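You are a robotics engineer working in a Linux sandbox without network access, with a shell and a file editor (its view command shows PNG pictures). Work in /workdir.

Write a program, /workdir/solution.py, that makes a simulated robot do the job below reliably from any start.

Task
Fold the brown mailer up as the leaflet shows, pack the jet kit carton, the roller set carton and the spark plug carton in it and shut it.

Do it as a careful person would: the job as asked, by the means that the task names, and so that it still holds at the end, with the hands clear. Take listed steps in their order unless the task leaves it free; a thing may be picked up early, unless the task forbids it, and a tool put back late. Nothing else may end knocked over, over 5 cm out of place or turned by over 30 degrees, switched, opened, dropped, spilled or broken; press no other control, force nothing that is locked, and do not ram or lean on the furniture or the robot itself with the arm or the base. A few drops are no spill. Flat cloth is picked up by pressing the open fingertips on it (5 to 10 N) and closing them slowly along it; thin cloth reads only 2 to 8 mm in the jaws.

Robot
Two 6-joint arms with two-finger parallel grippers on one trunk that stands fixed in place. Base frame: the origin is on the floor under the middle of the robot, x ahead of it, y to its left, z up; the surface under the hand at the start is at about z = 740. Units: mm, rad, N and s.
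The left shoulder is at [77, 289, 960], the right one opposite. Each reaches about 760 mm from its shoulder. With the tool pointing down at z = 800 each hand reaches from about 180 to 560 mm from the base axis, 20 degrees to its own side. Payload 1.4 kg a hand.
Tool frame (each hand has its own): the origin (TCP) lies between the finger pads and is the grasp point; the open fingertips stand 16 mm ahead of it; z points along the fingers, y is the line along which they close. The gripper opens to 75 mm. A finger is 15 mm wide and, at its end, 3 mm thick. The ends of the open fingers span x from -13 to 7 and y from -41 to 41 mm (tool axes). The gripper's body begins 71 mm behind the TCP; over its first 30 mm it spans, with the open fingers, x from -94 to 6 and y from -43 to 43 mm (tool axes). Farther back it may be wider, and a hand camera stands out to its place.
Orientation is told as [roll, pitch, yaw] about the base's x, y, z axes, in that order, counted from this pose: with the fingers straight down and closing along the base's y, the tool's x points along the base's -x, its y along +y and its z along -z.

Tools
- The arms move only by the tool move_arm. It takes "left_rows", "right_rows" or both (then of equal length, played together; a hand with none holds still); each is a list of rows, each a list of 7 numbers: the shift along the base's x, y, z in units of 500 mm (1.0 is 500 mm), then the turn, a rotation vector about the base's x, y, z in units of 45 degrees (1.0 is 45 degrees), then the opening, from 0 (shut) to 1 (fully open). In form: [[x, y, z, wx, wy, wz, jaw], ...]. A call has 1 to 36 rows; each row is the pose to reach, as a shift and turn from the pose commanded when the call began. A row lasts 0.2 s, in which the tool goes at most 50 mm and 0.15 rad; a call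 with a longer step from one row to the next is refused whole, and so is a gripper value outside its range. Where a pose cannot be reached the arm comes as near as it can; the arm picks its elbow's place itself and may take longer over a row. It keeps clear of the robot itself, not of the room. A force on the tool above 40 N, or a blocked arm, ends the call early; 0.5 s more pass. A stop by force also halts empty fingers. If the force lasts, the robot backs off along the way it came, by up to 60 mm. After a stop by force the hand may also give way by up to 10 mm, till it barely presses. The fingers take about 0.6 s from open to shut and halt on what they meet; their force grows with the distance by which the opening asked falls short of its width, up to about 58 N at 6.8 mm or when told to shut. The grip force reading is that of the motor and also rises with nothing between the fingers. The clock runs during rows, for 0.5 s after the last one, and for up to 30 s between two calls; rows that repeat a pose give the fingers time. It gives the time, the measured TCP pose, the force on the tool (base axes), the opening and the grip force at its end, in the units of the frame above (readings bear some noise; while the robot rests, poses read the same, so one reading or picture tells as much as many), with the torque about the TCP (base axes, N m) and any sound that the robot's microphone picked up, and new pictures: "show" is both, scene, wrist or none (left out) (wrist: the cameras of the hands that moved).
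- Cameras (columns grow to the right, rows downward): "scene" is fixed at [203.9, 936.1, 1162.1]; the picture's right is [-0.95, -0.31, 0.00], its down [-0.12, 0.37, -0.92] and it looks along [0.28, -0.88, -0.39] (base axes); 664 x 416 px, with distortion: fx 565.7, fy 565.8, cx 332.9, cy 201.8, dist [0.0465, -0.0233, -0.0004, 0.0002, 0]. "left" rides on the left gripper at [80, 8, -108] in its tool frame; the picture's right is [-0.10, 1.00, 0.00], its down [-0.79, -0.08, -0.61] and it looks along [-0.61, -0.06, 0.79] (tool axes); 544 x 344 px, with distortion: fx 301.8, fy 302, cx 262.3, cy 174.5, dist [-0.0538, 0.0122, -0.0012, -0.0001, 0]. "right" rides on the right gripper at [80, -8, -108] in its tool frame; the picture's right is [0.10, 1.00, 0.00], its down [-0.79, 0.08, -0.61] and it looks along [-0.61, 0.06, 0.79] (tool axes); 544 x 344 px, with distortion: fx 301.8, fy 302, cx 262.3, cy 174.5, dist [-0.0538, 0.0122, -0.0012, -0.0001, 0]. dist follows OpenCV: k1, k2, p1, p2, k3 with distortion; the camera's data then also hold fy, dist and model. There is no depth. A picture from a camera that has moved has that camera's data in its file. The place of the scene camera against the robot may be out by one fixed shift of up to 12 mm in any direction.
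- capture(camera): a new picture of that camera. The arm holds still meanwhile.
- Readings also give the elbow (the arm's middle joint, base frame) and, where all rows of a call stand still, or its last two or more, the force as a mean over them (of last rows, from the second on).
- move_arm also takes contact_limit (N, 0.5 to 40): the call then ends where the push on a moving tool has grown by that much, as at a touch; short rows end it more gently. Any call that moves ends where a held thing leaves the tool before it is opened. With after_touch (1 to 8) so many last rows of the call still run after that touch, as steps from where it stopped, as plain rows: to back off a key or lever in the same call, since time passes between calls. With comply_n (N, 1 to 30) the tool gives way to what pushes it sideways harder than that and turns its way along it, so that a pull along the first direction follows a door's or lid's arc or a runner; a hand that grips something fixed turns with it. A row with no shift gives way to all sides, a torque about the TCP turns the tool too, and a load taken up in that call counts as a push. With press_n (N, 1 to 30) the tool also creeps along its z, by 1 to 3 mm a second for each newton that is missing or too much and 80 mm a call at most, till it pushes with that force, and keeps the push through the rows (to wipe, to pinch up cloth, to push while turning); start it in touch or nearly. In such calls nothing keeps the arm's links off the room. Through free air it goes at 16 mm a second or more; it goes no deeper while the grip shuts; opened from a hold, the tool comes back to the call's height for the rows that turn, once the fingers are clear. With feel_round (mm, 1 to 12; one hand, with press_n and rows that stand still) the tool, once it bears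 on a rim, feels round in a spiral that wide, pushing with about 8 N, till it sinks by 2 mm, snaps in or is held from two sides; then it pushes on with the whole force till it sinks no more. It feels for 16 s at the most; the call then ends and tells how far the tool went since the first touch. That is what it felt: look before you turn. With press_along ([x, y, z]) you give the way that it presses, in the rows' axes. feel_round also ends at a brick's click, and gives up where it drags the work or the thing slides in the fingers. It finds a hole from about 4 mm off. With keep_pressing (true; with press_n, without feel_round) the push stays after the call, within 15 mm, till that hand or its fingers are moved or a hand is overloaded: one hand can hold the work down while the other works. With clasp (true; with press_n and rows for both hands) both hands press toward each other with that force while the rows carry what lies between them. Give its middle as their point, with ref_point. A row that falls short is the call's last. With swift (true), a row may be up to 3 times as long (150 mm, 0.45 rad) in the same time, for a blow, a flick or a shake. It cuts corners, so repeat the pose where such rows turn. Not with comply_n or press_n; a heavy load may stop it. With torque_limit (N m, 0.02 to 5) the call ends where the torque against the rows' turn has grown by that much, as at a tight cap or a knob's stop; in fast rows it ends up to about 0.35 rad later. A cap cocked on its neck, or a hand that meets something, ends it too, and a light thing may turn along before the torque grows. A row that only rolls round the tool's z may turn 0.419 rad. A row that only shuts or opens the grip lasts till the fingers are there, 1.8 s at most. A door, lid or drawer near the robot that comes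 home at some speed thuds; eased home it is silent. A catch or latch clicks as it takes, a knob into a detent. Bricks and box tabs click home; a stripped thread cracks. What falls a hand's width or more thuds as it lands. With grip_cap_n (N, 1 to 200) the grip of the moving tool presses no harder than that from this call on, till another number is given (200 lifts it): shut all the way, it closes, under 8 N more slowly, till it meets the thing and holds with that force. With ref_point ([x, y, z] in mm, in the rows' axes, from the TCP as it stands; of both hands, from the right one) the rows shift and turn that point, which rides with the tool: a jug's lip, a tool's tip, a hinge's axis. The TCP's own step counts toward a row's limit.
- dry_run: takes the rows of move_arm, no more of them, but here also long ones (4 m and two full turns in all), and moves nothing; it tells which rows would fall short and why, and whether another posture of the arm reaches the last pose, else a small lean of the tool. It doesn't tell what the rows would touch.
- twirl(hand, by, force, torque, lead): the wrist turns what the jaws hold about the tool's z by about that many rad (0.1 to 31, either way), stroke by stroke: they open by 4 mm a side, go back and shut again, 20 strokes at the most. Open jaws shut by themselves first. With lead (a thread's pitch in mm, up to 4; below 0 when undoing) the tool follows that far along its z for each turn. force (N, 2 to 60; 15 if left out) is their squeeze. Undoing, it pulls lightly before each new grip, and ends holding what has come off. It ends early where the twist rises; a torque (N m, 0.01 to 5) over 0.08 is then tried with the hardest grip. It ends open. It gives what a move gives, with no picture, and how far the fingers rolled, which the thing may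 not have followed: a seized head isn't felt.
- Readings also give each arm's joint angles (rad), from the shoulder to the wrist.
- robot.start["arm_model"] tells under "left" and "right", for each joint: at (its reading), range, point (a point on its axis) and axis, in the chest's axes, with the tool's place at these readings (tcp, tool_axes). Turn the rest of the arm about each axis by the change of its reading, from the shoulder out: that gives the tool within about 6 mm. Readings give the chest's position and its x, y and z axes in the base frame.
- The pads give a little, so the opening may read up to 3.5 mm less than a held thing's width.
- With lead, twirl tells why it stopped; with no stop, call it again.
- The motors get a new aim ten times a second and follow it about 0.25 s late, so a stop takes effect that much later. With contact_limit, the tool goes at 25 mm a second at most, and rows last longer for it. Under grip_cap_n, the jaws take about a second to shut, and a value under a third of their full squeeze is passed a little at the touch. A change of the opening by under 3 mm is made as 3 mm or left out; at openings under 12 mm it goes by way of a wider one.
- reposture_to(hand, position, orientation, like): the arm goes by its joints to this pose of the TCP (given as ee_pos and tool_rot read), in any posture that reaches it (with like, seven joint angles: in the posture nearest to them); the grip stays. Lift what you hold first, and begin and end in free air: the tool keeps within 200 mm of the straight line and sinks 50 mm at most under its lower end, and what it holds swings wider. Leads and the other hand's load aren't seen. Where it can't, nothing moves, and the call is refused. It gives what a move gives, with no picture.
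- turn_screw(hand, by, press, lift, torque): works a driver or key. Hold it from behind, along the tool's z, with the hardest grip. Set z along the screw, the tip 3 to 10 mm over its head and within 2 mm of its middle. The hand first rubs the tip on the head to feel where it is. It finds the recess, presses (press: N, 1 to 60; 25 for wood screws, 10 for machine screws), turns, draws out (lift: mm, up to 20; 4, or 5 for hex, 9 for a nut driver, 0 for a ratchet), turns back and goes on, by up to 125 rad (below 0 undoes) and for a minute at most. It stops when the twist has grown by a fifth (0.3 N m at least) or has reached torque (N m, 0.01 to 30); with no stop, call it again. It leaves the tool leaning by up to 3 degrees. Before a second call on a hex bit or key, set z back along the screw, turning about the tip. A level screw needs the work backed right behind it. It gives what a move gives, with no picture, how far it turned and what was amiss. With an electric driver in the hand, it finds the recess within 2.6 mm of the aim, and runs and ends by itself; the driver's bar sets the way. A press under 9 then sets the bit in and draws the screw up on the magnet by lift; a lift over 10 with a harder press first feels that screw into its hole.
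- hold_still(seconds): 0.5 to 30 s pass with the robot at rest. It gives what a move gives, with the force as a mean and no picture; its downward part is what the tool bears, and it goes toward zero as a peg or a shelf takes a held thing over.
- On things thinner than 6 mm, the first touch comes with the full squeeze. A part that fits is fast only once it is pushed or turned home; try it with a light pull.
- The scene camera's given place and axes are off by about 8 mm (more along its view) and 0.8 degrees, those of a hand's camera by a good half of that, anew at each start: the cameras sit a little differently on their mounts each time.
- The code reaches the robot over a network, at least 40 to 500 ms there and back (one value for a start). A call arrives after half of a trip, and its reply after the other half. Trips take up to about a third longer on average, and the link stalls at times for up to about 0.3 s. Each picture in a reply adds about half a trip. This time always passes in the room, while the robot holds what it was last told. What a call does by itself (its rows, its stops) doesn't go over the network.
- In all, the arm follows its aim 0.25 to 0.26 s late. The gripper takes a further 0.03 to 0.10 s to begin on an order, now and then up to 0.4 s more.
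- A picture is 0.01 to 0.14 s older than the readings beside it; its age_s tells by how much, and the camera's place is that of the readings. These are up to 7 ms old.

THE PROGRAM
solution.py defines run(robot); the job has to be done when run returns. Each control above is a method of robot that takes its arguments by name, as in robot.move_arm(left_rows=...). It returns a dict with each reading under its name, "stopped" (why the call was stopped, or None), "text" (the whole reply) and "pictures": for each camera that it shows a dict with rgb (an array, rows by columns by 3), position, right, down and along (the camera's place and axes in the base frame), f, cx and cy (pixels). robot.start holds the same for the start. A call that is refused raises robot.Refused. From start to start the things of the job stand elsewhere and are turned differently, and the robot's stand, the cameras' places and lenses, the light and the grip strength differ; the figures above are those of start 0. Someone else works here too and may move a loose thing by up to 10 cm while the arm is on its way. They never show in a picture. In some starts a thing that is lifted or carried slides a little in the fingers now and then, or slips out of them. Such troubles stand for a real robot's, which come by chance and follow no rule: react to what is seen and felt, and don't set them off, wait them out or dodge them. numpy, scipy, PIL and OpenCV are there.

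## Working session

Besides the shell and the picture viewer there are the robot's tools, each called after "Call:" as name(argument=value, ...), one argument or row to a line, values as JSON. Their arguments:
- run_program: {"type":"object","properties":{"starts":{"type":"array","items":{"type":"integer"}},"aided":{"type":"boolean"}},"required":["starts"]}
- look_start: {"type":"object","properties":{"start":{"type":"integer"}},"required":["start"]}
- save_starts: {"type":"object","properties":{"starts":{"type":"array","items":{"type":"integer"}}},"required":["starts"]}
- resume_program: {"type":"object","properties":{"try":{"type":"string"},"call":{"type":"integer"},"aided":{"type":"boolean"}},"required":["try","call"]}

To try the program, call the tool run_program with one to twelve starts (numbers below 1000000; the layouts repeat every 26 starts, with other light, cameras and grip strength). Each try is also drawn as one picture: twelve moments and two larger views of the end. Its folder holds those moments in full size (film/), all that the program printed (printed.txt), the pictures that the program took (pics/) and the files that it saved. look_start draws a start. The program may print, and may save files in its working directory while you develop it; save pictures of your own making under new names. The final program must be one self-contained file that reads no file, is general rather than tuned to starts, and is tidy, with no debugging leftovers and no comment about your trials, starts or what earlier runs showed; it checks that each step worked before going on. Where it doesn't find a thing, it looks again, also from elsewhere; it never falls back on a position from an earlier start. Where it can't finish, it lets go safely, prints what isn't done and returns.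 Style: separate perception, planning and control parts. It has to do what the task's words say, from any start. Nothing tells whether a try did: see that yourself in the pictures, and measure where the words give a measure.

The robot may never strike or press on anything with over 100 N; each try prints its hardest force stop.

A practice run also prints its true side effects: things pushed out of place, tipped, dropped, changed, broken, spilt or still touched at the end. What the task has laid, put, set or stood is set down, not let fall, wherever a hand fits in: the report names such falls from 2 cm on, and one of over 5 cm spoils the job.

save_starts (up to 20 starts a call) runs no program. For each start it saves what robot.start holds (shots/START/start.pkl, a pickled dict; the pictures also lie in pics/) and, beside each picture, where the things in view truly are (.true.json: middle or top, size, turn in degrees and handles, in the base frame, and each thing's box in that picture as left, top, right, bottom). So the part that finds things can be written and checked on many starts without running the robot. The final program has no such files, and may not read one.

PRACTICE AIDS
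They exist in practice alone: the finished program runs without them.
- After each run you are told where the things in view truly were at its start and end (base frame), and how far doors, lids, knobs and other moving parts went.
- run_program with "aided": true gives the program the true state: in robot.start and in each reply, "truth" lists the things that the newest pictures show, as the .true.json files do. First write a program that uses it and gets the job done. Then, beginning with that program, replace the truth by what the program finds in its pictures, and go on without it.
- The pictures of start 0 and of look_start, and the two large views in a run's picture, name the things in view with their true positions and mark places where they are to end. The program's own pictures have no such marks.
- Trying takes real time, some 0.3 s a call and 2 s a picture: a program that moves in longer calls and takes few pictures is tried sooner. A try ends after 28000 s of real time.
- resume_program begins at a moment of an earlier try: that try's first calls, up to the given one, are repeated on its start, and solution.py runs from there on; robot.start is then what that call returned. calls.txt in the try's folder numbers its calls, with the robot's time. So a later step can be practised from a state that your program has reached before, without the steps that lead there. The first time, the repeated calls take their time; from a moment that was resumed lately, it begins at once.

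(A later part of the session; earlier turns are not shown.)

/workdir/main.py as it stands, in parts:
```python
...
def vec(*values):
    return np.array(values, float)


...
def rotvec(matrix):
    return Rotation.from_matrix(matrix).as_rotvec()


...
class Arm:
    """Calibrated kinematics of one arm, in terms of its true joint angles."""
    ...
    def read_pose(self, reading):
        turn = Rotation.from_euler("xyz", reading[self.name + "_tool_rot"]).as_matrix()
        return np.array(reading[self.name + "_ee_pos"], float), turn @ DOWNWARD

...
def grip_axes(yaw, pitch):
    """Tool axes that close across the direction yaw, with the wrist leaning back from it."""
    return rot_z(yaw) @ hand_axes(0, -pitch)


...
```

Call:
run_program(
  starts=[109,114,127,154,118,107],
  aided=true,
)

```text
start 109: the program ran to its end; ended at 857 s after 441 calls; force stops 0; side effects: none; picture: runs/062_start109/film.png
truly, at the start (base frame, mm): brown mailer middle [421.0, -209.0, 741.0], turned -156.0 degrees; jet kit carton middle [600.0, 39.0, 748.0], turned 42.0 degrees; brown mailer inside top [423.0, -213.0, 743.0], turned -156.0 degrees; roller set carton middle [296.0, -501.0, 749.0], turned 129.0 degrees; spark plug carton middle [143.0, -460.0, 750.0], turned 156.0 degrees; brown mailer right back ear middle [344.0, -349.0, 741.0], turned to 0.0 degrees (shut 90.0, open 0.0); brown mailer right lid wing middle [391.0, -436.0, 741.0], turned to 0.0 degrees (shut 90.0, open 0.0); brown mailer right outer wall middle [293.0, -266.0, 741.0], turned to 0.0 degrees (shut 90.0, open 0.0); brown mailer right wall top middle [257.0, -282.0, 741.0], turned to 0.0 degrees (shut 90.0, open 0.0); brown mailer back wall middle [461.0, -299.0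, 741.0], turned to -0.0 degrees (shut 90.0, open 0.0); brown mailer front wall middle [382.0, -120.0, 741.0], turned to 0.0 degrees (shut 90.0, open 0.0); brown mailer right inner wall middle [221.0, -298.0, 741.0], turned to 0.0 degrees (shut 90.0, open 0.0); brown mailer right front ear middle [266.0, -173.0, 741.0], turned to -0.0 degrees (shut 90.0, open 0.0); brown mailer lid middle [500.0, -387.0, 741.0], turned to -0.0 degrees (shut 90.0, open 0.0); brown mailer tuck flap middle [538.0, -472.0, 741.0], turned to -0.0 degrees (shut 90.0, open 0.0); brown mailer left front ear middle [499.0, -69.0, 741.0], turned to -0.0 degrees (shut 90.0, open 0.0)
truly, at the end (base frame, mm): brown mailer middle [403.0, -52.0, 741.0], turned -88.0 degrees; jet kit carton middle [401.0, -1.0, 751.0], turned 1.0 degrees; brown mailer inside top [407.0, -52.0, 743.0], turned -88.0 degrees; roller set carton middle [404.0, -105.0, 752.0], turned -178.0 degrees; spark plug carton middle [143.0, -460.0, 750.0], turned 156.0 degrees; brown mailer left lid wing middle [463.0, 69.0, 875.0], turned to 0.0 degrees (shut 90.0, open 0.0); brown mailer left wall top middle [400.0, 48.0, 815.0], turned to 80.4 degrees (shut 90.0, open 0.0); brown mailer left front ear middle [365.0, 47.0, 777.0], turned to 89.6 degrees (shut 90.0, open 0.0); brown mailer left outer wall middle [400.0, 51.0, 778.0], turned to 89.7 degrees (shut 90.0, open 0.0); brown mailer left inner wall middle [400.0, 44.0, 780.0], turned to 98.9 degrees (shut 90.0, open 0.0); brown mailer tuck flap middle [468.0, -50.0, 967.0], turned to 0.1 degrees (shut 90.0, open 0.0); brown mailer right front ear middle [372.0, -153.0, 777.0], turned to 89.6 degrees (shut 90.0, open 0.0); brown mailer lid middle [467.0, -50.0, 874.0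], turned to -0.1 degrees (shut 90.0, open 0.0); brown mailer right wall top middle [406.0, -152.0, 815.0], turned to 81.5 degrees (shut 90.0, open 0.0); brown mailer right outer wall middle [406.0, -156.0, 778.0], turned to 89.7 degrees (shut 90.0, open 0.0); brown mailer front wall middle [341.0, -54.0, 778.0], turned to 89.1 degrees (shut 90.0, open 0.0)
truly, parts that move: brown mailer right back ear turns from 90 (shut) to 0 (open) degrees: 0 at the start, 0 to 160.8 on the way, 89.6 at the end; brown mailer right lid wing turns from 90 (shut) to 0 (open) degrees: 0 at the start, 0 to 0.1 on the way, 0 at the end; brown mailer right outer wall turns from 90 (shut) to 0 (open) degrees: 0 at the start, 0 to 90.3 on the way, 89.7 at the end; brown mailer right wall top turns from 90 (shut) to 0 (open) degrees: 0 at the start, 0 to 99.3 on the way, 81.5 at the end; brown mailer back wall turns from 90 (shut) to 0 (open) degrees: -0 at the start, -0 to 90.2 on the way, 89.1 at the end; brown mailer front wall turns from 90 (shut) to 0 (open) degrees: 0 at the start, 0 to 147 on the way, 89.1 at the end; brown mailer right inner wall turns from 90 (shut) to 0 (open) degrees: 0 at the start, 0 to 110.8 on the way, 97.9 at the end; brown mailer right front ear turns from 90 (shut) to 0 (open) degrees: -0 at the start, -27.9 to 150.2 on the way, 89.6 at the end
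TROUBLE 12 pack the spark plug carton a pose is out of reach
t 857.0 calls 441 cpu 65 MB 213

start 114: the program ran to its end; ended at 1227 s after 507 calls; force stops 0; side effects: none; picture: runs/062_start114/film.png
truly, at the start (base frame, mm): brown mailer middle [470.0, -240.0, 741.0], turned -174.0 degrees; jet kit carton middle [655.0, -77.0, 748.0], turned 132.0 degrees; brown mailer inside top [470.0, -244.0, 743.0], turned -174.0 degrees; roller set carton middle [276.0, -589.0, 749.0], turned -102.0 degrees; spark plug carton middle [60.0, -501.0, 750.0], turned -164.0 degrees; brown mailer right inner wall middle [252.0, -263.0, 741.0], turned to 0.0 degrees (shut 90.0, open 0.0); brown mailer right wall top middle [291.0, -259.0, 741.0], turned to 0.0 degrees (shut 90.0, open 0.0); brown mailer right outer wall middle [331.0, -255.0, 741.0], turned to 0.0 degrees (shut 90.0, open 0.0); brown mailer right back ear middle [353.0, -350.0, 741.0], turned to 0.0 degrees (shut 90.0, open 0.0); brown mailer right front ear middle [333.0, -157.0, 741.0], turned to -0.0 degrees (shut 90.0, open 0.0); brown mailer right lid wing middle [371.0, -446.0, 741.0], turned to 0.0 degrees (shut 90.0, open 0.0); brown mailer front wall middle [460.0, -143.0, 741.0], turned to 0.0 degrees (shut 90.0, open 0.0); brown mailer back wall middle [480.0, -338.0, 741.0], turned to -0.0 degrees (shut 90.0, open 0.0); brown mailer lid middle [490.0, -434.0, 741.0], turned to -0.0 degrees (shut 90.0, open 0.0); brown mailer left front ear middle [587.0, -131.0, 741.0], turned to -0.0 degrees (shut 90.0, open 0.0); brown mailer tuck flap middle [499.0, -526.0, 741.0], turned to -0.0 degrees (shut 90.0, open 0.0)
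truly, at the end (base frame, mm): brown mailer middle [397.0, -113.0, 741.0], turned -82.0 degrees; jet kit carton middle [387.0, -60.0, 751.0], turned -174.0 degrees; brown mailer inside top [401.0, -112.0, 743.0], turned -82.0 degrees; roller set carton middle [399.0, -162.0, 752.0], turned 6.0 degrees; spark plug carton middle [394.0, -111.0, 753.0], turned 8.0 degrees; brown mailer left wall top middle [383.0, -14.0, 815.0], turned to 89.6 degrees (shut 90.0, open 0.0); brown mailer left lid wing middle [431.0, -19.0, 879.0], turned to 97.5 degrees (shut 90.0, open 0.0); brown mailer left front ear middle [350.0, -18.0, 776.0], turned to 89.6 degrees (shut 90.0, open 0.0); brown mailer left outer wall middle [382.0, -10.0, 778.0], turned to 89.6 degrees (shut 90.0, open 0.0); brown mailer left inner wall middle [383.0, -18.0, 779.0], turned to 89.8 degrees (shut 90.0, open 0.0); brown mailer left back ear middle [416.0, -9.0, 777.0], turned to 89.6 degrees (shut 90.0, open 0.0); brown mailer front wall middle [336.0, -121.0, 778.0], turned to 90.4 degrees (shut 90.0, open 0.0); brown mailer lid middle [469.0, -103.0, 873.0], turned to -10.3 degrees (shut 90.0, open 0.0); brown mailer tuck flap middle [457.0, -105.0, 955.0], turned to 57.0 degrees (shut 90.0, open 0.0); brown mailer back wall middle [458.0, -104.0, 778.0], turned to 89.5 degrees (shut 90.0, open 0.0); brown mailer right lid wing middle [455.0, -194.0, 879.0], turned to 97.1 degrees (shut 90.0, open 0.0)
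truly, parts that move: brown mailer right inner wall turns from 90 (shut) to 0 (open) degrees: 0 at the start, 0 to 109.2 on the way, 97.7 at the end; brown mailer right wall top turns from 90 (shut) to 0 (open) degrees: 0 at the start, 0 to 96.4 on the way, 81.7 at the end; brown mailer right outer wall turns from 90 (shut) to 0 (open) degrees: 0 at the start, 0 to 90.3 on the way, 89.7 at the end; brown mailer right back ear turns from 90 (shut) to 0 (open) degrees: 0 at the start, 0 to 162.1 on the way, 89.6 at the end; brown mailer right front ear turns from 90 (shut) to 0 (open) degrees: -0 at the start, -27.9 to 148.7 on the way, 89.6 at the end; brown mailer right lid wing turns from 90 (shut) to 0 (open) degrees: 0 at the start, 0 to 164.1 on the way, 97.1 at the end; brown mailer front wall turns from 90 (shut) to 0 (open) degrees: 0 at the start, 0 to 147.1 on the way, 90.4 at the end; brown mailer back wall turns from 90 (shut) to 0 (open) degrees: -0 at the start, -0 to 90.4 on the way, 89.5 at the end
TROUBLE 16 crease the lid the holding hand has lost the box
t 1226.9 calls 507 cpu 63 MB 226

start 127: the program ran to its end; ended at 170 s after 115 calls; force stops 0; side effects: none; picture: runs/062_start127/film.png
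truly, at the start (base frame, mm): brown mailer middle [267.0, 151.0, 741.0], turned -48.0 degrees; jet kit carton middle [84.0, 501.0, 748.0], turned 167.0 degrees; brown mailer inside top [270.0, 154.0, 743.0], turned -48.0 degrees; roller set carton middle [547.0, -18.0, 749.0], turned -172.0 degrees; spark plug carton middle [407.0, -140.0, 750.0], turned -13.0 degrees; brown mailer right front ear middle [282.0, -8.0, 741.0], turned to -0.0 degrees (shut 90.0, open 0.0); brown mailer right outer wall middle [361.0, 48.0, 741.0], turned to 0.0 degrees (shut 90.0, open 0.0); brown mailer left lid wing middle [331.0, 371.0, 741.0], turned to 0.0 degrees (shut 90.0, open 0.0); brown mailer right wall top middle [388.0, 18.0, 741.0], turned to 0.0 degrees (shut 90.0, open 0.0); brown mailer front wall middle [195.0, 86.0, 741.0], turned to 0.0 degrees (shut 90.0, open 0.0); brown mailer right inner wall middle [415.0, -11.0, 741.0], turned to 0.0 degrees (shut 90.0, open 0.0); brown mailer left back ear middle [253.0, 311.0, 741.0], turned to 0.0 degrees (shut 90.0, open 0.0); brown mailer lid middle [411.0, 282.0, 741.0], turned to -0.0 degrees (shut 90.0, open 0.0); brown mailer back wall middle [340.0, 217.0, 741.0], turned to -0.0 degrees (shut 90.0, open 0.0); brown mailer tuck flap middle [480.0, 345.0, 741.0], turned to -0.0 degrees (shut 90.0, open 0.0); brown mailer right back ear middle [425.0, 122.0, 741.0], turned to 0.0 degrees (shut 90.0, open 0.0)
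truly, at the end (base frame, mm): brown mailer middle [267.0, 151.0, 741.0], turned -48.0 degrees; brown mailer inside top [270.0, 154.0, 743.0], turned -48.0 degrees; roller set carton middle [547.0, -18.0, 749.0], turned -172.0 degrees; spark plug carton middle [407.0, -140.0, 750.0], turned -13.0 degrees; brown mailer right inner wall middle [415.0, -11.0, 741.0], turned to 0.0 degrees (shut 90.0, open 0.0); brown mailer right wall top middle [388.0, 18.0, 741.0], turned to 0.0 degrees (shut 90.0, open 0.0); brown mailer right outer wall middle [361.0, 48.0, 741.0], turned to 0.0 degrees (shut 90.0, open 0.0); brown mailer left wall top middle [146.0, 284.0, 741.0], turned to 0.0 degrees (shut 90.0, open 0.0); brown mailer left inner wall middle [120.0, 313.0, 741.0], turned to 0.0 degrees (shut 90.0, open 0.0); brown mailer left outer wall middle [173.0, 255.0, 741.0], turned to 0.0 degrees (shut 90.0, open 0.0); brown mailer right back ear middle [425.0, 122.0, 741.0], turned to 0.0 degrees (shut 90.0, open 0.0); brown mailer front wall middle [195.0, 86.0, 741.0], turned to 0.0 degrees (shut 90.0, open 0.0); brown mailer right front ear middle [282.0, -8.0, 741.0], turned to -0.0 degrees (shut 90.0, open 0.0); brown mailer right lid wing middle [491.0, 194.0, 741.0], turned to 0.0 degrees (shut 90.0, open 0.0); brown mailer left back ear middle [253.0, 311.0, 741.0], turned to 0.0 degrees (shut 90.0, open 0.0); brown mailer back wall middle [340.0, 217.0, 741.0], turned to -0.0 degrees (shut 90.0, open 0.0)
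truly, parts that move: brown mailer right front ear turns from 90 (shut) to 0 (open) degrees: -0 at the start, -0 to -0 on the way, -0 at the end; brown mailer right outer wall turns from 90 (shut) to 0 (open) degrees: 0 at the start, 0 to 0 on the way, 0 at the end; brown mailer left lid wing turns from 90 (shut) to 0 (open) degrees: 0 at the start, 0 to 0 on the way, 0 at the end; brown mailer right wall top turns from 90 (shut) to 0 (open) degrees: 0 at the start, 0 to 0 on the way, 0 at the end; brown mailer front wall turns from 90 (shut) to 0 (open) degrees: 0 at the start, 0 to 0 on the way, 0 at the end; brown mailer right inner wall turns from 90 (shut) to 0 (open) degrees: 0 at the start, 0 to 0 on the way, 0 at the end; brown mailer left back ear turns from 90 (shut) to 0 (open) degrees: 0 at the start, 0 to 0 on the way, 0 at the end; brown mailer lid turns from 90 (shut) to 0 (open) degrees: -0 at the start, -0 to -0 on the way, -0 at the end
TROUBLE 0 find the mailer and the cartons a pose is out of reach
t 169.8 calls 115 cpu 11 MB 148

start 154: the program ran to its end; ended at 708 s after 369 calls; force stops 0; side effects: none; picture: runs/062_start154/film.png
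truly, at the start (base frame, mm): brown mailer middle [322.0, 21.0, 741.0], turned -55.0 degrees; jet kit carton middle [279.0, 358.0, 748.0], turned -135.0 degrees; brown mailer inside top [325.0, 23.0, 743.0], turned -55.0 degrees; roller set carton middle [411.0, -330.0, 749.0], turned -63.0 degrees; spark plug carton middle [257.0, -317.0, 750.0], turned 74.0 degrees; brown mailer left back ear middle [329.0, 181.0, 741.0], turned to 0.0 degrees (shut 90.0, open 0.0); brown mailer left outer wall middle [242.0, 136.0, 741.0], turned to 0.0 degrees (shut 90.0, open 0.0); brown mailer back wall middle [403.0, 77.0, 741.0], turned to -0.0 degrees (shut 90.0, open 0.0); brown mailer left wall top middle [220.0, 169.0, 741.0], turned to 0.0 degrees (shut 90.0, open 0.0); brown mailer left inner wall middle [197.0, 201.0, 741.0], turned to 0.0 degrees (shut 90.0, open 0.0); brown mailer left front ear middle [170.0, 71.0, 741.0], turned to -0.0 degrees (shut 90.0, open 0.0); brown mailer left lid wing middle [414.0, 230.0, 741.0], turned to 0.0 degrees (shut 90.0, open 0.0); brown mailer right front ear middle [315.0, -139.0, 741.0], turned to -0.0 degrees (shut 90.0, open 0.0); brown mailer front wall middle [242.0, -34.0, 741.0], turned to 0.0 degrees (shut 90.0, open 0.0); brown mailer lid middle [482.0, 132.0, 741.0], turned to -0.0 degrees (shut 90.0, open 0.0); brown mailer right wall top middle [424.0, -127.0, 741.0], turned to 0.0 degrees (shut 90.0, open 0.0)
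truly, at the end (base frame, mm): brown mailer middle [355.0, -27.0, 741.0], turned -82.0 degrees; jet kit carton middle [279.0, 358.0, 748.0], turned -135.0 degrees; brown mailer inside top [359.0, -27.0, 743.0], turned -82.0 degrees; roller set carton middle [423.0, -391.0, 749.0], turned -14.0 degrees; spark plug carton middle [257.0, -317.0, 750.0], turned 74.0 degrees; brown mailer right wall top middle [370.0, -126.0, 815.0], turned to 83.2 degrees (shut 90.0, open 0.0); brown mailer right lid wing middle [434.0, -136.0, 875.0], turned to -0.2 degrees (shut 90.0, open 0.0); brown mailer right front ear middle [335.0, -131.0, 778.0], turned to 89.5 degrees (shut 90.0, open 0.0); brown mailer right inner wall middle [369.0, -123.0, 779.0], turned to 96.2 degrees (shut 90.0, open 0.0); brown mailer right outer wall middle [370.0, -130.0, 778.0], turned to 89.7 degrees (shut 90.0, open 0.0); brown mailer left inner wall middle [325.0, 181.0, 786.0], turned to 1.2 degrees (shut 90.0, open 0.0); brown mailer lid middle [417.0, -18.0, 874.0], turned to -0.8 degrees (shut 90.0, open 0.0); brown mailer front wall middle [293.0, -36.0, 778.0], turned to 88.1 degrees (shut 90.0, open 0.0); brown mailer left wall top middle [330.0, 145.0, 770.0], turned to 1.1 degrees (shut 90.0, open 0.0); brown mailer tuck flap middle [419.0, -18.0, 967.0], turned to -0.3 degrees (shut 90.0, open 0.0); brown mailer back wall middle [416.0, -18.0, 778.0], turned to 89.9 degrees (shut 90.0, open 0.0)
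truly, parts that move: brown mailer left back ear turns from 90 (shut) to 0 (open) degrees: 0 at the start, 0 to 163.4 on the way, 90.4 at the end; brown mailer left outer wall turns from 90 (shut) to 0 (open) degrees: 0 at the start, 0 to 48.9 on the way, 22 at the end; brown mailer back wall turns from 90 (shut) to 0 (open) degrees: -0 at the start, -0 to 91.2 on the way, 89.9 at the end; brown mailer left wall top turns from 90 (shut) to 0 (open) degrees: 0 at the start, 0 to 8.4 on the way, 1.1 at the end; brown mailer left inner wall turns from 90 (shut) to 0 (open) degrees: 0 at the start, 0 to 7.6 on the way, 1.2 at the end; brown mailer left front ear turns from 90 (shut) to 0 (open) degrees: -0 at the start, -27.9 to 150.9 on the way, 88.8 at the end; brown mailer left lid wing turns from 90 (shut) to 0 (open) degrees: 0 at the start, 0 to 0 on the way, 0 at the end; brown mailer right front ear turns from 90 (shut) to 0 (open) degrees: -0 at the start, -27.9 to 149.7 on the way, 89.5 at the end
TROUBLE 9 roll the left side wall a pose is out of reach
t 707.9 calls 369 cpu 48 MB 203

start 118: the program ran to its end; ended at 1044 s after 530 calls; force stops 0; side effects: none; picture: runs/062_start118/film.png
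truly, at the start (base frame, mm): brown mailer middle [302.0, 62.0, 741.0], turned -115.0 degrees; jet kit carton middle [305.0, 448.0, 748.0], turned -37.0 degrees; brown mailer inside top [306.0, 60.0, 743.0], turned -115.0 degrees; roller set carton middle [411.0, -316.0, 749.0], turned -15.0 degrees; spark plug carton middle [271.0, -278.0, 750.0], turned 59.0 degrees; brown mailer left outer wall middle [362.0, 188.0, 741.0], turned to 0.0 degrees (shut 90.0, open 0.0); brown mailer left wall top middle [379.0, 224.0, 741.0], turned to 0.0 degrees (shut 90.0, open 0.0); brown mailer left front ear middle [270.0, 218.0, 741.0], turned to -0.0 degrees (shut 90.0, open 0.0); brown mailer left inner wall middle [396.0, 259.0, 741.0], turned to 0.0 degrees (shut 90.0, open 0.0); brown mailer left back ear middle [444.0, 135.0, 741.0], turned to 0.0 degrees (shut 90.0, open 0.0); brown mailer front wall middle [214.0, 104.0, 741.0], turned to 0.0 degrees (shut 90.0, open 0.0); brown mailer back wall middle [391.0, 19.0, 741.0], turned to -0.0 degrees (shut 90.0, open 0.0); brown mailer right back ear middle [334.0, -95.0, 741.0], turned to 0.0 degrees (shut 90.0, open 0.0); brown mailer right inner wall middle [208.0, -136.0, 741.0], turned to 0.0 degrees (shut 90.0, open 0.0); brown mailer right wall top middle [225.0, -101.0, 741.0], turned to 0.0 degrees (shut 90.0, open 0.0); brown mailer right outer wall middle [242.0, -65.0, 741.0], turned to 0.0 degrees (shut 90.0, open 0.0)
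truly, at the end (base frame, mm): brown mailer middle [346.0, 89.0, 742.0], turned -96.0 degrees; jet kit carton middle [305.0, 448.0, 748.0], turned -37.0 degrees; brown mailer inside top [350.0, 88.0, 743.0], turned -96.0 degrees; roller set carton middle [411.0, -316.0, 749.0], turned -15.0 degrees; spark plug carton middle [271.0, -278.0, 750.0], turned 59.0 degrees; brown mailer left front ear middle [320.0, 195.0, 779.0], turned to 83.9 degrees (shut 90.0, open 0.0); brown mailer left back ear middle [425.0, 181.0, 786.0], turned to 89.6 degrees (shut 90.0, open 0.0); brown mailer right inner wall middle [325.0, -128.0, 756.0], turned to 0.5 degrees (shut 90.0, open 0.0); brown mailer left outer wall middle [360.0, 228.0, 742.0], turned to 0.2 degrees (shut 90.0, open 0.0); brown mailer front wall middle [282.0, 95.0, 778.0], turned to 85.8 degrees (shut 90.0, open 0.0); brown mailer left wall top middle [364.0, 268.0, 742.0], turned to 0.0 degrees (shut 90.0, open 0.0); brown mailer right wall top middle [328.0, -90.0, 751.0], turned to 0.4 degrees (shut 90.0, open 0.0); brown mailer left lid wing middle [519.0, 192.0, 829.0], turned to -0.0 degrees (shut 90.0, open 0.0); brown mailer left inner wall middle [368.0, 307.0, 742.0], turned to -0.0 degrees (shut 90.0, open 0.0); brown mailer back wall middle [435.0, 80.0, 766.0], turned to 41.2 degrees (shut 90.0, open 0.0); brown mailer right outer wall middle [332.0, -50.0, 746.0], turned to 7.0 degrees (shut 90.0, open 0.0)
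truly, parts that move: brown mailer left outer wall turns from 90 (shut) to 0 (open) degrees: 0 at the start, 0 to 7.3 on the way, 0.2 at the end; brown mailer left wall top turns from 90 (shut) to 0 (open) degrees: 0 at the start, 0 to 0.1 on the way, 0 at the end; brown mailer left front ear turns from 90 (shut) to 0 (open) degrees: -0 at the start, -27.9 to 149 on the way, 83.9 at the end; brown mailer left inner wall turns from 90 (shut) to 0 (open) degrees: 0 at the start, 0 to 0 on the way, -0 at the end; brown mailer left back ear turns from 90 (shut) to 0 (open) degrees: 0 at the start, 0 to 161.5 on the way, 89.6 at the end; brown mailer front wall turns from 90 (shut) to 0 (open) degrees: 0 at the start, 0 to 147.2 on the way, 85.8 at the end; brown mailer back wall turns from 90 (shut) to 0 (open) degrees: -0 at the start, -0 to 91.8 on the way, 41.2 at the end; brown mailer right back ear turns from 90 (shut) to 0 (open) degrees: 0 at the start, 0 to 162.6 on the way, 93 at the end
TROUBLE 8 roll the right side wall a pose is out of reach
t 1043.8 calls 530 cpu 87 MB 202

start 107: the program ran to its end; ended at 902 s after 450 calls; force stops 0; side effects: none; picture: runs/062_start107/film.png
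truly, at the start (base frame, mm): brown mailer middle [340.0, -64.0, 741.0], turned -94.0 degrees; jet kit carton middle [442.0, 251.0, 748.0], turned 175.0 degrees; brown mailer inside top [344.0, -65.0, 743.0], turned -94.0 degrees; roller set carton middle [390.0, -433.0, 749.0], turned 145.0 degrees; spark plug carton middle [246.0, -427.0, 750.0], turned -69.0 degrees; brown mailer left front ear middle [252.0, 69.0, 741.0], turned to -0.0 degrees (shut 90.0, open 0.0); brown mailer front wall middle [243.0, -58.0, 741.0], turned to 0.0 degrees (shut 90.0, open 0.0); brown mailer left outer wall middle [349.0, 75.0, 741.0], turned to 0.0 degrees (shut 90.0, open 0.0); brown mailer left wall top middle [351.0, 115.0, 741.0], turned to 0.0 degrees (shut 90.0, open 0.0); brown mailer right inner wall middle [327.0, -283.0, 741.0], turned to 0.0 degrees (shut 90.0, open 0.0); brown mailer right wall top middle [329.0, -244.0, 741.0], turned to 0.0 degrees (shut 90.0, open 0.0); brown mailer right outer wall middle [331.0, -204.0, 741.0], turned to 0.0 degrees (shut 90.0, open 0.0); brown mailer right front ear middle [236.0, -186.0, 741.0], turned to -0.0 degrees (shut 90.0, open 0.0); brown mailer left inner wall middle [354.0, 154.0, 741.0], turned to 0.0 degrees (shut 90.0, open 0.0); brown mailer left back ear middle [445.0, 57.0, 741.0], turned to 0.0 degrees (shut 90.0, open 0.0); brown mailer back wall middle [438.0, -70.0, 741.0], turned to -0.0 degrees (shut 90.0, open 0.0)
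truly, at the end (base frame, mm): brown mailer middle [374.0, 0.0, 741.0], turned -90.0 degrees; jet kit carton middle [374.0, 53.0, 751.0], turned 177.0 degrees; brown mailer inside top [378.0, 0.0, 743.0], turned -90.0 degrees; roller set carton middle [372.0, -53.0, 752.0], turned 180.0 degrees; spark plug carton middle [246.0, -427.0, 750.0], turned -69.0 degrees; brown mailer left lid wing middle [437.0, 119.0, 875.0], turned to -0.0 degrees (shut 90.0, open 0.0); brown mailer left wall top middle [374.0, 100.0, 815.0], turned to 80.7 degrees (shut 90.0, open 0.0); brown mailer left front ear middle [340.0, 100.0, 777.0], turned to 89.6 degrees (shut 90.0, open 0.0); brown mailer left outer wall middle [374.0, 103.0, 778.0], turned to 89.7 degrees (shut 90.0, open 0.0); brown mailer left inner wall middle [374.0, 96.0, 780.0], turned to 98.6 degrees (shut 90.0, open 0.0); brown mailer right wall top middle [373.0, -101.0, 815.0], turned to 82.0 degrees (shut 90.0, open 0.0); brown mailer tuck flap middle [438.0, -1.0, 967.0], turned to 0.1 degrees (shut 90.0, open 0.0); brown mailer right outer wall middle [373.0, -104.0, 778.0], turned to 89.7 degrees (shut 90.0, open 0.0); brown mailer right lid wing middle [437.0, -120.0, 875.0], turned to -0.0 degrees (shut 90.0, open 0.0); brown mailer right inner wall middle [373.0, -97.0, 779.0], turned to 97.3 degrees (shut 90.0, open 0.0); brown mailer lid middle [437.0, -1.0, 874.0], turned to -0.1 degrees (shut 90.0, open 0.0)
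truly, parts that move: brown mailer left front ear turns from 90 (shut) to 0 (open) degrees: -0 at the start, -28.2 to 150 on the way, 89.6 at the end; brown mailer front wall turns from 90 (shut) to 0 (open) degrees: 0 at the start, 0 to 147.3 on the way, 89.6 at the end; brown mailer left outer wall turns from 90 (shut) to 0 (open) degrees: 0 at the start, 0 to 90.3 on the way, 89.7 at the end; brown mailer left wall top turns from 90 (shut) to 0 (open) degrees: 0 at the start, 0 to 99.7 on the way, 80.7 at the end; brown mailer right inner wall turns from 90 (shut) to 0 (open) degrees: 0 at the start, 0 to 108.9 on the way, 97.3 at the end; brown mailer right wall top turns from 90 (shut) to 0 (open) degrees: 0 at the start, 0 to 99.2 on the way, 82 at the end; brown mailer right outer wall turns from 90 (shut) to 0 (open) degrees: 0 at the start, 0 to 90.4 on the way, 89.7 at the end; brown mailer right front ear turns from 90 (shut) to 0 (open) degrees: -0 at the start, -28.2 to 149.7 on the way, 89.6 at the end
TROUBLE 12 pack the spark plug carton a pose is out of reach
t 901.8 calls 450 cpu 58 MB 213
```

```bash
cd /workdir && cat > ov.sh <<'EOF'
# sh ov.sh RUNPREFIX [lines]: troubles and estimator errors per start
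for d in runs/$1*; do echo "== $d" $(grep '^cal' $d/detail.txt | tail -1 | cut -c1-70); grep 'RETRY\| > \|err.*[a-z][+-][0-9][0-9]\|ear grip\|agreement 0.[0-7]' $d/detail.txt | grep -v 'click\| > .*left the tool\|[lr]ow-2' | sed 's/ hand out of reach//; s/; the commanded.*//' | cut -c1-${3:-150} | awk '{k=$1 $3; if(k!=p) print; p=k}' | head -${2:-7}; done
EOF
sh ov.sh 062
```

```text
== runs/062_start107 cal [382.6 -4.4 -0. ] [382.7 -4. -0.1] miss 0.33 [16, 18] {'left'
 > 381 pick_up:1970 right, : row 1 (row 1: the arm would meet the robot's body; short by 7.0 mm and 0.0 rad)
RETRY a pose is out of reach
 > 396 pick_up:1970 right, : row 1 (row 1: the arm would meet the robot's body; short by 10.0 mm and 0.0 rad)
RETRY a pose is out of reach
 > 420 pick_up:1970 right, : row 1 (row 1: the arm would meet the robot's body; short by 7.0 mm and 0.0 rad)
RETRY a pose is out of reach
 > 435 pick_up:1970 right, : row 1 (row 1: the arm would meet the robot's body; short by 10.0 mm and 0.0 rad)
== runs/062_start109 cal [393.6 -46.8 4.2] [394.6 -46.3 4.2] miss 0.40 [17, 18] {'left'
 > 385 pick_up:1958 right, : row 2 (row 2: the arm would meet the robot's body; short by 12.0 mm and 0.0 rad)
 > 387 pick_up:1970 right, : row 1 (row 1: the arm would meet the robot's body; short by 23.0 mm and 0.017 rad)
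RETRY a pose is out of reach
 > 401 pick_up:1958 right, : row 2 (row 2: the arm would meet the robot's body; short by 18.0 mm and 0.0 rad)
 > 403 pick_up:1970 right, : row 1 (row 1: the arm would meet the robot's body; short by 30.0 mm and 0.017 rad)
RETRY a pose is out of reach
 > 417 pick_up:1958 right, : row 2 (row 2: the arm would meet the robot's body; short by 20.0 mm and 0.0 rad)
== runs/062_start114 cal [ 395.9 -106.7 1.1] [ 396.4 -108.2 1.1] miss 0.38 [15, 18] {
 > 394 pick_up:1958 right, : row 2 (row 2: the arm would meet the robot's body; short by 16.0 mm and 0.0 rad)
 > 396 pick_up:1970 right, : row 1 (row 1: the arm would meet the robot's body; short by 26.0 mm and 0.017 rad)
RETRY the holding hand has lost the box
== runs/062_start118 cal [349.6 75.6 -8.3] [348.7 76.2 -8.3] miss 0.31 [16, 18] {'left'
 > 133 lever:1680 left, : row 2 (row 2: the arm would meet the robot's body; short by 9.0 mm and 0.122 rad)
 > 135 lever:1681 left, : row 1 (row 1: the arm would meet the robot's body; short by 20.0 mm and 0.105 rad)
 > 141 lever:1687 left, : row 18 (row 18: the arm would meet the robot's body; short by 8.0 mm and 0.035 rad)
 > 143 start_front_wall:1697 left, : row 1 (row 1: the arm would meet the robot's body; short by 13.0 mm and 0.052 rad)
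 > 159 crease_front_wall:1721 left, : row 4 (row 4: the arm would meet the robot's body; short by 6.0 mm and 0.0 rad)
 > 277 roll_side_wall:1912 right, : row 4 (row 4: the arm would meet the robot's body; short by 25.0 mm and 0.0 rad)
RETRY a pose is out of reach
== runs/062_start127 cal [267.9 150.2 42.2] [267.2 151.5 42.3] miss 0.33 [17] {'left': 2,
 > 56 view_of:1554 left, : row 10 (row 10: the arm would meet the robot's body; short by 15.0 mm and 0.07 rad)
RETRY a pose is out of reach
 > 71 views_from:1493 left, : row 1 (row 1: the arm would meet the robot's body; short by 4.0 mm and 0.07 rad)
RETRY a pose is out of reach
 > 86 views_from:1493 left, : row 1 (row 1: the arm would meet the robot's body; short by 6.0 mm and 0.087 rad)
RETRY a pose is out of reach
 > 101 views_from:1493 left, : row 1 (row 1: the arm would meet the robot's body; short by 6.0 mm and 0.087 rad)
== runs/062_start154 cal [353.2 -27.5 6.7] [353. -27.2 6.8] miss 0.35 [16, 18] {'left'
 > 145 lever:1680 right, : row 2 (row 2: the arm would meet the robot's body; short by 4.0 mm and 0.052 rad)
 > 147 lever:1681 right, : row 1 (row 1: the arm would meet the robot's body; short by 6.0 mm and 0.0 rad)
 > 153 lever:1687 right, : row 18 (row 18: the arm would meet the robot's body; short by 4.0 mm and 0.017 rad)
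 > 322 roll_side_wall:1912 left, : row 4 (row 4: the arm would meet the robot's body; short by 25.0 mm and 0.0 rad)
RETRY a pose is out of reach
 > 336 roll_side_wall:1912 left, : row 4 (row 4: the arm would meet the robot's body; short by 24.0 mm and 0.0 rad)
RETRY a pose is out of reach
```

```bash
cd /workdir && cat src/20_arm.py; sed -n 135,209p src/50_plan.py
```

```text
# ======================================================================================================
# Models
# ======================================================================================================

class Arm:
    """Calibrated kinematics of one arm, in terms of its true joint angles."""

    JOINTS = [0, 1, 3, 4, 5, 6]
    STIFFNESS = vec(80, 80, 80, 10, 10, 10) * 1000  # N mm / rad
    USUAL_ERRORS = np.r_[np.zeros(6), 0, 0.7, 0.2, 0, 0, 0, 2, 0, -4, 0, -0.9, -0.005, 0.003, 0.135]  # see adjust
    TOLERANCES = np.repeat([5, 0.4, 0.6, 3.5, 2.5, 0.4, 0.003, 0.001, 0.02], [3, 3, 3, 3, 3, 2, 1, 1, 1])
    MARGIN = vec(0.05, 0.05, 0.42, 0.05, 0.05, 0.05), 0.05  # the elbow stays short of straight

    def __init__(self, start, name):
        model = start["arm_model"][name]
        chest, axes = np.array(start["chest position"]), np.array(start["chest axes"])
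        self.name = name
        self.home = np.array(model["at"])[self.JOINTS]
        self.range = np.array(model["range"])[self.JOINTS]
        self.points = np.array(model["point"])[self.JOINTS] @ axes + chest
        self.axes = unit(np.array(model["axis"])[self.JOINTS] @ axes)
        self.tcp = np.array(model["tcp"]) @ axes + chest
        self.tool = rot(rotvec((np.array(model["tool_axes"]) @ axes).T))
        self.offset, self.drift, self.drift_limit, self.sag = np.zeros(6), np.zeros(3), 0.0, 0.0
        position, tool = self.read_pose(start)
        eye, eye_axes = nominal_camera(start["pictures"][name])
        self.mount = (tool.T @ (eye - position), tool.T @ eye_axes)
        self.nominal = copy.copy(self)
        self.adjust(0.0)

    def adjust(self, deviations):
        """Sets the errors of the camera's mount, the joints, the shoulder's mount and the links, in tolerances."""
        errors = self.USUAL_ERRORS + deviations * self.TOLERANCES
        camera_shift, camera_turn, offset, shift, lean, (stretch, sag, limit) = np.split(errors, [3, 6, 12, 15, 17])
        nominal, lean = self.nominal, rot(np.radians([*lean, 0]))
        self.mount = (nominal.mount[0] + camera_shift, rot(np.radians(camera_turn)) @ nominal.mount[1])
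        self.offset, self.sag = np.radians(offset), np.radians(sag)
        ahead = self.home * [0, 1, 1, 1, 1, 0]
        self.drift = nominal.forward(ahead)[0] - nominal.forward(ahead + self.offset)[0] + shift
        self.drift_limit = limit
        self.points = nominal.points[0] + (1 + stretch) * (nominal.points - nominal.points[0]) @ lean.T
        self.axes, self.tool = nominal.axes @ lean.T, lean @ nominal.tool
        self.tcp = self.points[5] + lean @ (nominal.tcp - nominal.points[5])

    def error(self, read):
        """What the true joint angles have over their readings.

        The readings tell the fingertips' place far better than their turn: on top of fixed offsets the
        joints drift, within a limit, so as to undo the shift that those offsets would cause."""
        position, _, points, axes = self.nominal.chain(read)
        jacobian = np.vstack([np.cross(axes, position - points).T, 200 * axes.T])
        drift = np.linalg.solve(jacobian.T @ jacobian + np.eye(6), jacobian[:3].T @ self.drift)
        return self.offset + drift * min(1, self.drift_limit / (np.abs(drift).max() + 1e-9))

    def command(self, q):
        """The pose to ask the robot for, so that the joints truly go to q."""
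        read = q - self.offset
        for _ in range(3):
            read = q - self.error(read)
        return self.nominal.forward(np.clip(read, self.range[:, 0] + 0.02, self.range[:, 1] - 0.02))

    def read_pose(self, reading):
        turn = Rotation.from_euler("xyz", reading[self.name + "_tool_rot"]).as_matrix()
        return np.array(reading[self.name + "_ee_pos"], float), turn @ DOWNWARD

    def joints(self, reading):
        read = np.array(reading[self.name + "_joint angles"])[self.JOINTS]
        return read + self.error(read)

    def limits(self):
        low, high = self.range.T + np.sort([self.offset, np.zeros(6)], 0)[::-1]
        return low + self.MARGIN[0], high - self.MARGIN[1]

    def chain(self, q):
        """TCP, tool axes, joint points and joint axes."""
        turn, shift = np.eye(3), np.zeros(3)
        points, axes = np.zeros((6, 3)), np.zeros((6, 3))
        for i in range(6):
            points[i], axes[i] = turn @ self.points[i] + shift, turn @ self.axes[i]
            turn = turn @ rot(self.axes[i] * (q[i] - self.home[i]))
            shift = points[i] - turn @ self.points[i]
        hand = turn @ self.tcp + shift - points[4]
        droop = rot(self.sag * vec(-hand[1], hand[0], 0))
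        return points[4] + droop @ hand, droop @ turn @ self.tool, points, axes

    def forward(self, q):
        return self.chain(q)[:2]

    def camera(self, q):
        position, tool = self.forward(q)
        return position + tool @ self.mount[0], tool @ self.mount[1]

    def inverse(self, target, target_axes, point, q):
        """Joints that put a tool point on the target; at a limit the orientation gives way first.

        Also returns the miss, in mm plus degrees."""
        low, high = self.limits()
        q = np.clip(q, low, high)
        weight = 25.0
        for _ in range(40):
            position, tool, points, axes = self.chain(q)
            position = position + tool @ point
            error = np.r_[target - position, weight * rotvec(target_axes @ tool.T)]
            jacobian = np.vstack([np.cross(axes, position - points).T, weight * axes.T])
            for _ in range(4):
                step = np.linalg.solve(jacobian.T @ jacobian + 10 * np.eye(6), jacobian.T @ error)
                stuck = ((q <= low) & (step < 0)) | ((q >= high) & (step > 0))
                if not stuck.any():
                    break
                jacobian[:, stuck] = 0
            if np.abs(step).max() < 2e-4:
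                break
            q = np.clip(q + step * min(1, 0.3 / np.abs(step).max()), low, high)
        return q, np.linalg.norm(error[:3]) + np.degrees(np.linalg.norm(error[3:]) / weight)

    def posture(self, target, target_axes, point):
        """Like inverse, from whichever roll of the wrist serves best."""
        reach = target - self.points[0]
        seed = self.home.copy()
        seed[0] += self.axes[0][2] * (np.arctan2(reach[1], reach[0])
                                      - np.arctan2(*(self.tcp - self.points[0])[1::-1]))
        best = None
        for roll in (0.0, 1.6, -1.6):
            found = self.inverse(target, target_axes, point, np.r_[seed[:5], roll])
            if best is None or found[1] < best[1]:
                best = found
            if best[1] < 0.5:
                break
        return best

    def spheres(self, q):
        """Centres and radii of spheres that cover the hand, its camera, the wrist and the forearm."""
        position, tool, points, _ = self.chain(q)
        hand = np.array([(0, 0, 0, 42), (-35, 0, -40, 55), (-20, 0, -85, 55), (-70, 0, -85, 55),
                         (-44, 0, -135, 45), (-44, 0, -190, 45), (35, 0, -122, 22), (87, 0, -120, 28)], float)
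        centres = np.vstack([hand[:, :3] @ tool.T + position, points[4], np.linspace(points[3], points[2], 6)])
        return centres, np.r_[hand[:, 3], 50, 42, 42, 42, 50, 75, 105]

    def trunk_clearance(self, q):
        """How far the arm is from the trunk, and the hand from its own upper arm."""
        centres, radii = self.spheres(q)
        trunk = np.linalg.norm(np.maximum(np.abs(centres) - vec(135, 370, 893), 0), axis=1) - radii
        upper_arm = cdist(centres, np.linspace(self.points[1], centres[-1], 8)).min(1) - radii - 10
        return min(trunk[:-2].min(), upper_arm[:8].min())

    def lowest(self, q):
        centres, radii = self.spheres(q)
        return (centres[:, 2] - radii).min() - TABLE


def arm_clearance(arm, q, other, other_q):
    (a, radii_a), (b, radii_b) = arm.spheres(q), other.spheres(other_q)
    return (np.linalg.norm(a[:, None] - b, axis=2) - radii_a[:, None] - radii_b).min()


def cuboid(xs, ys, zs):
    return np.array([(x, y, z) for x in xs for y in ys for z in zs], float)


WRIST_SHAPE = [cuboid((-78, -10), (-34, 34), (-101, -215)), cuboid((-10, 85), (-12, 12), (-117, -128)),
               cuboid((72, 102), (-22, 22), (-105, -136))]


def hand_shape(gap):
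    """Convex pieces of a hand in its tool frame."""
    sections = [(0, -6, 3), (16, -20, 6), (28, -31, 10), (46, -50, 16), (66, -76, 26), (80, -94, 27)]
    pieces = [cuboid((-94, 6), (-43, 43), (-64, -101))]
    for side in (1, -1):
        cuts = [cuboid((back, 6), (side * gap / 2, side * (gap / 2 + thickness)), [16 - depth])
                for depth, back, thickness in sections]
        pieces += [np.vstack(pair) for pair in zip(cuts, cuts[1:])]
    return pieces


                + (max(0, 30 - table.read(table.room, place(pose, wrists)).min()) / 8) ** 2
                + (max(0, 15 - table.depth(place(pose, front_corners)).mean()) / 4) ** 2
                + min(2, (max(0, 10 - table.depth(place(pose, vec(-140, -60, 0)))) / 10) ** 2)
                + 1.5 * ((near[:, 0] < 80) & (near[:, 1] < 310)).reshape(-1, 4).any(1).sum())

    pose = BEST_POSE
    for step in (vec(25, 60, 8), vec(6, 15, 2)):
        pose = min(pose + step * cuboid(*[range(-4, 5)] * 3), key=cost)
    return pose


def box_pose(table, pose):
    """The pose that suits the work on the folded box best, as far as the table reaches under it."""
    corners = cuboid((-55, 55), (-95, 95), [0])
    return next((option for option in np.linspace(vec(372, 0, 0), pose, 12)
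                 if table.depth(place(option, corners)).min() > 0), pose)


def easy_axes(arm, point):
    """Tool axes in which an arm reaches a point on the table most easily."""
    reach = (point - arm.points[0])[:2]
    return grip_axes(np.degrees(np.arctan2(reach[1], reach[0])), np.interp(np.linalg.norm(reach), [380, 620], [0, 48]))


def drag_spots(arms, world, start, end):
    """For each hand, a point of the blank that it can press on from start to end; None if there is none."""
    half = [(0, 150), (0, 220), (98, 128), (-98, 128), (-100, 60), (0, 60), (195, 120)]
    options = {name: [] for name in arms}
    for (name, arm), spot in product(arms.items(), at_height(mirrored(half), 1)):
        track = np.array([place(pose, spot) for pose in np.linspace(start, end, 3)])
        postures, misses = zip(*[arm.posture(point, easy_axes(arm, point), FINGERTIP) for point in track])
        trunk, _, _, room = np.min([world.clearances(arm, q, track) for q in postures], 0)
        if max(misses) < 1 and trunk > 30 and room > 15 and world.table.depth(track).min() > 20:
            options[name].append((spot, postures))
    pairs = [(left, right) for (left, left_qs), (right, right_qs) in product(*options.values())
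             if min(map(arm_clearance, [arms["left"]] * 3, left_qs, [arms["right"]] * 3, right_qs)) > 20]
    if not pairs:
        return None
    return dict(zip(arms, min(pairs, key=lambda pair: abs(np.linalg.norm(pair[0] - pair[1]) - 300)
                              + 0.2 * np.linalg.norm(pair[0] + pair[1]))))


def grip_axes(yaw, pitch):
    """Tool axes that close across the direction yaw, with the wrist leaning back from it."""
    return rot_z(yaw) @ hand_axes(0, -pitch)


def carton_grip(arm, world, carton, pitch):
    """The better of the two ways to take a carton across its width: its cost and the hand's yaw."""
    options = []
    for yaw in (carton.pose[2], carton.pose[2] + 180):
        q, miss = arm.posture(place(carton.pose, vec(0, 0, 6)), grip_axes(yaw, pitch), FINGERTIP)
        tight = np.maximum(10 - world.clearances(arm, q, world.obstacles()), 0)
        options.append((miss + abs(q[5]) / 4 + tight @ vec(0.2, 0, 0.1, 0.1), yaw))
    return min(options)


def free_spot(arm, world, carton, keep_clear, pitch):
    """A place nearby where a hand can set a carton down clear of the polygons, and take it again."""
    table = world.table
    usable = (table.distances(keep_clear) > 70) & (table.support > 55) & (table.room > 85)
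    spots = table.grid[::3, ::3][usable[::3, ::3]][:, :2]
    heading = spots - arm.points[0, :2]
    effort = np.linalg.norm(spots - carton.pose[:2], axis=1) + 2 * np.abs(np.linalg.norm(heading, axis=1) - 380)
    best, least = None, 5.0
    for k in np.argsort(effort)[:200:2]:
        moved = carton._replace(pose=np.r_[spots[k], np.degrees(np.arctan2(*heading[k, ::-1]))], floor=0.0)
        cost = max(carton_grip(arm, world, moved, angle)[0] for angle in {pitch, 30})
        if cost < least:
            best, least = moved, cost
        if least < 1:
            break
    return best
```

```bash
cd /workdir; cat > solution.py <<'EOF'
import sys; sys.path.insert(0,'/workdir')
from main import *
import time
def run(robot):
    arm=Arm(robot.start,'right').nominal; p0,T0=arm.read_pose(robot.start)
    def rows(P): return [np.r_[(p-p0)/500,rotvec(T@T0.T)/(np.pi/4),1].tolist() for p,T in P]
    for P in ([(vec(x,-300,790),grip_axes(0,20)) for x in (400,300,280,260,240)],[(vec(x,-100,790),grip_axes(0,20)) for x in (400,200)]):
        t=time.time(); r=robot.dry_run(right_rows=rows(P)); print(round(time.time()-t,1),{k:str(v)[:700] for k,v in r.items()})
EOF
```

```text
(no output)
```

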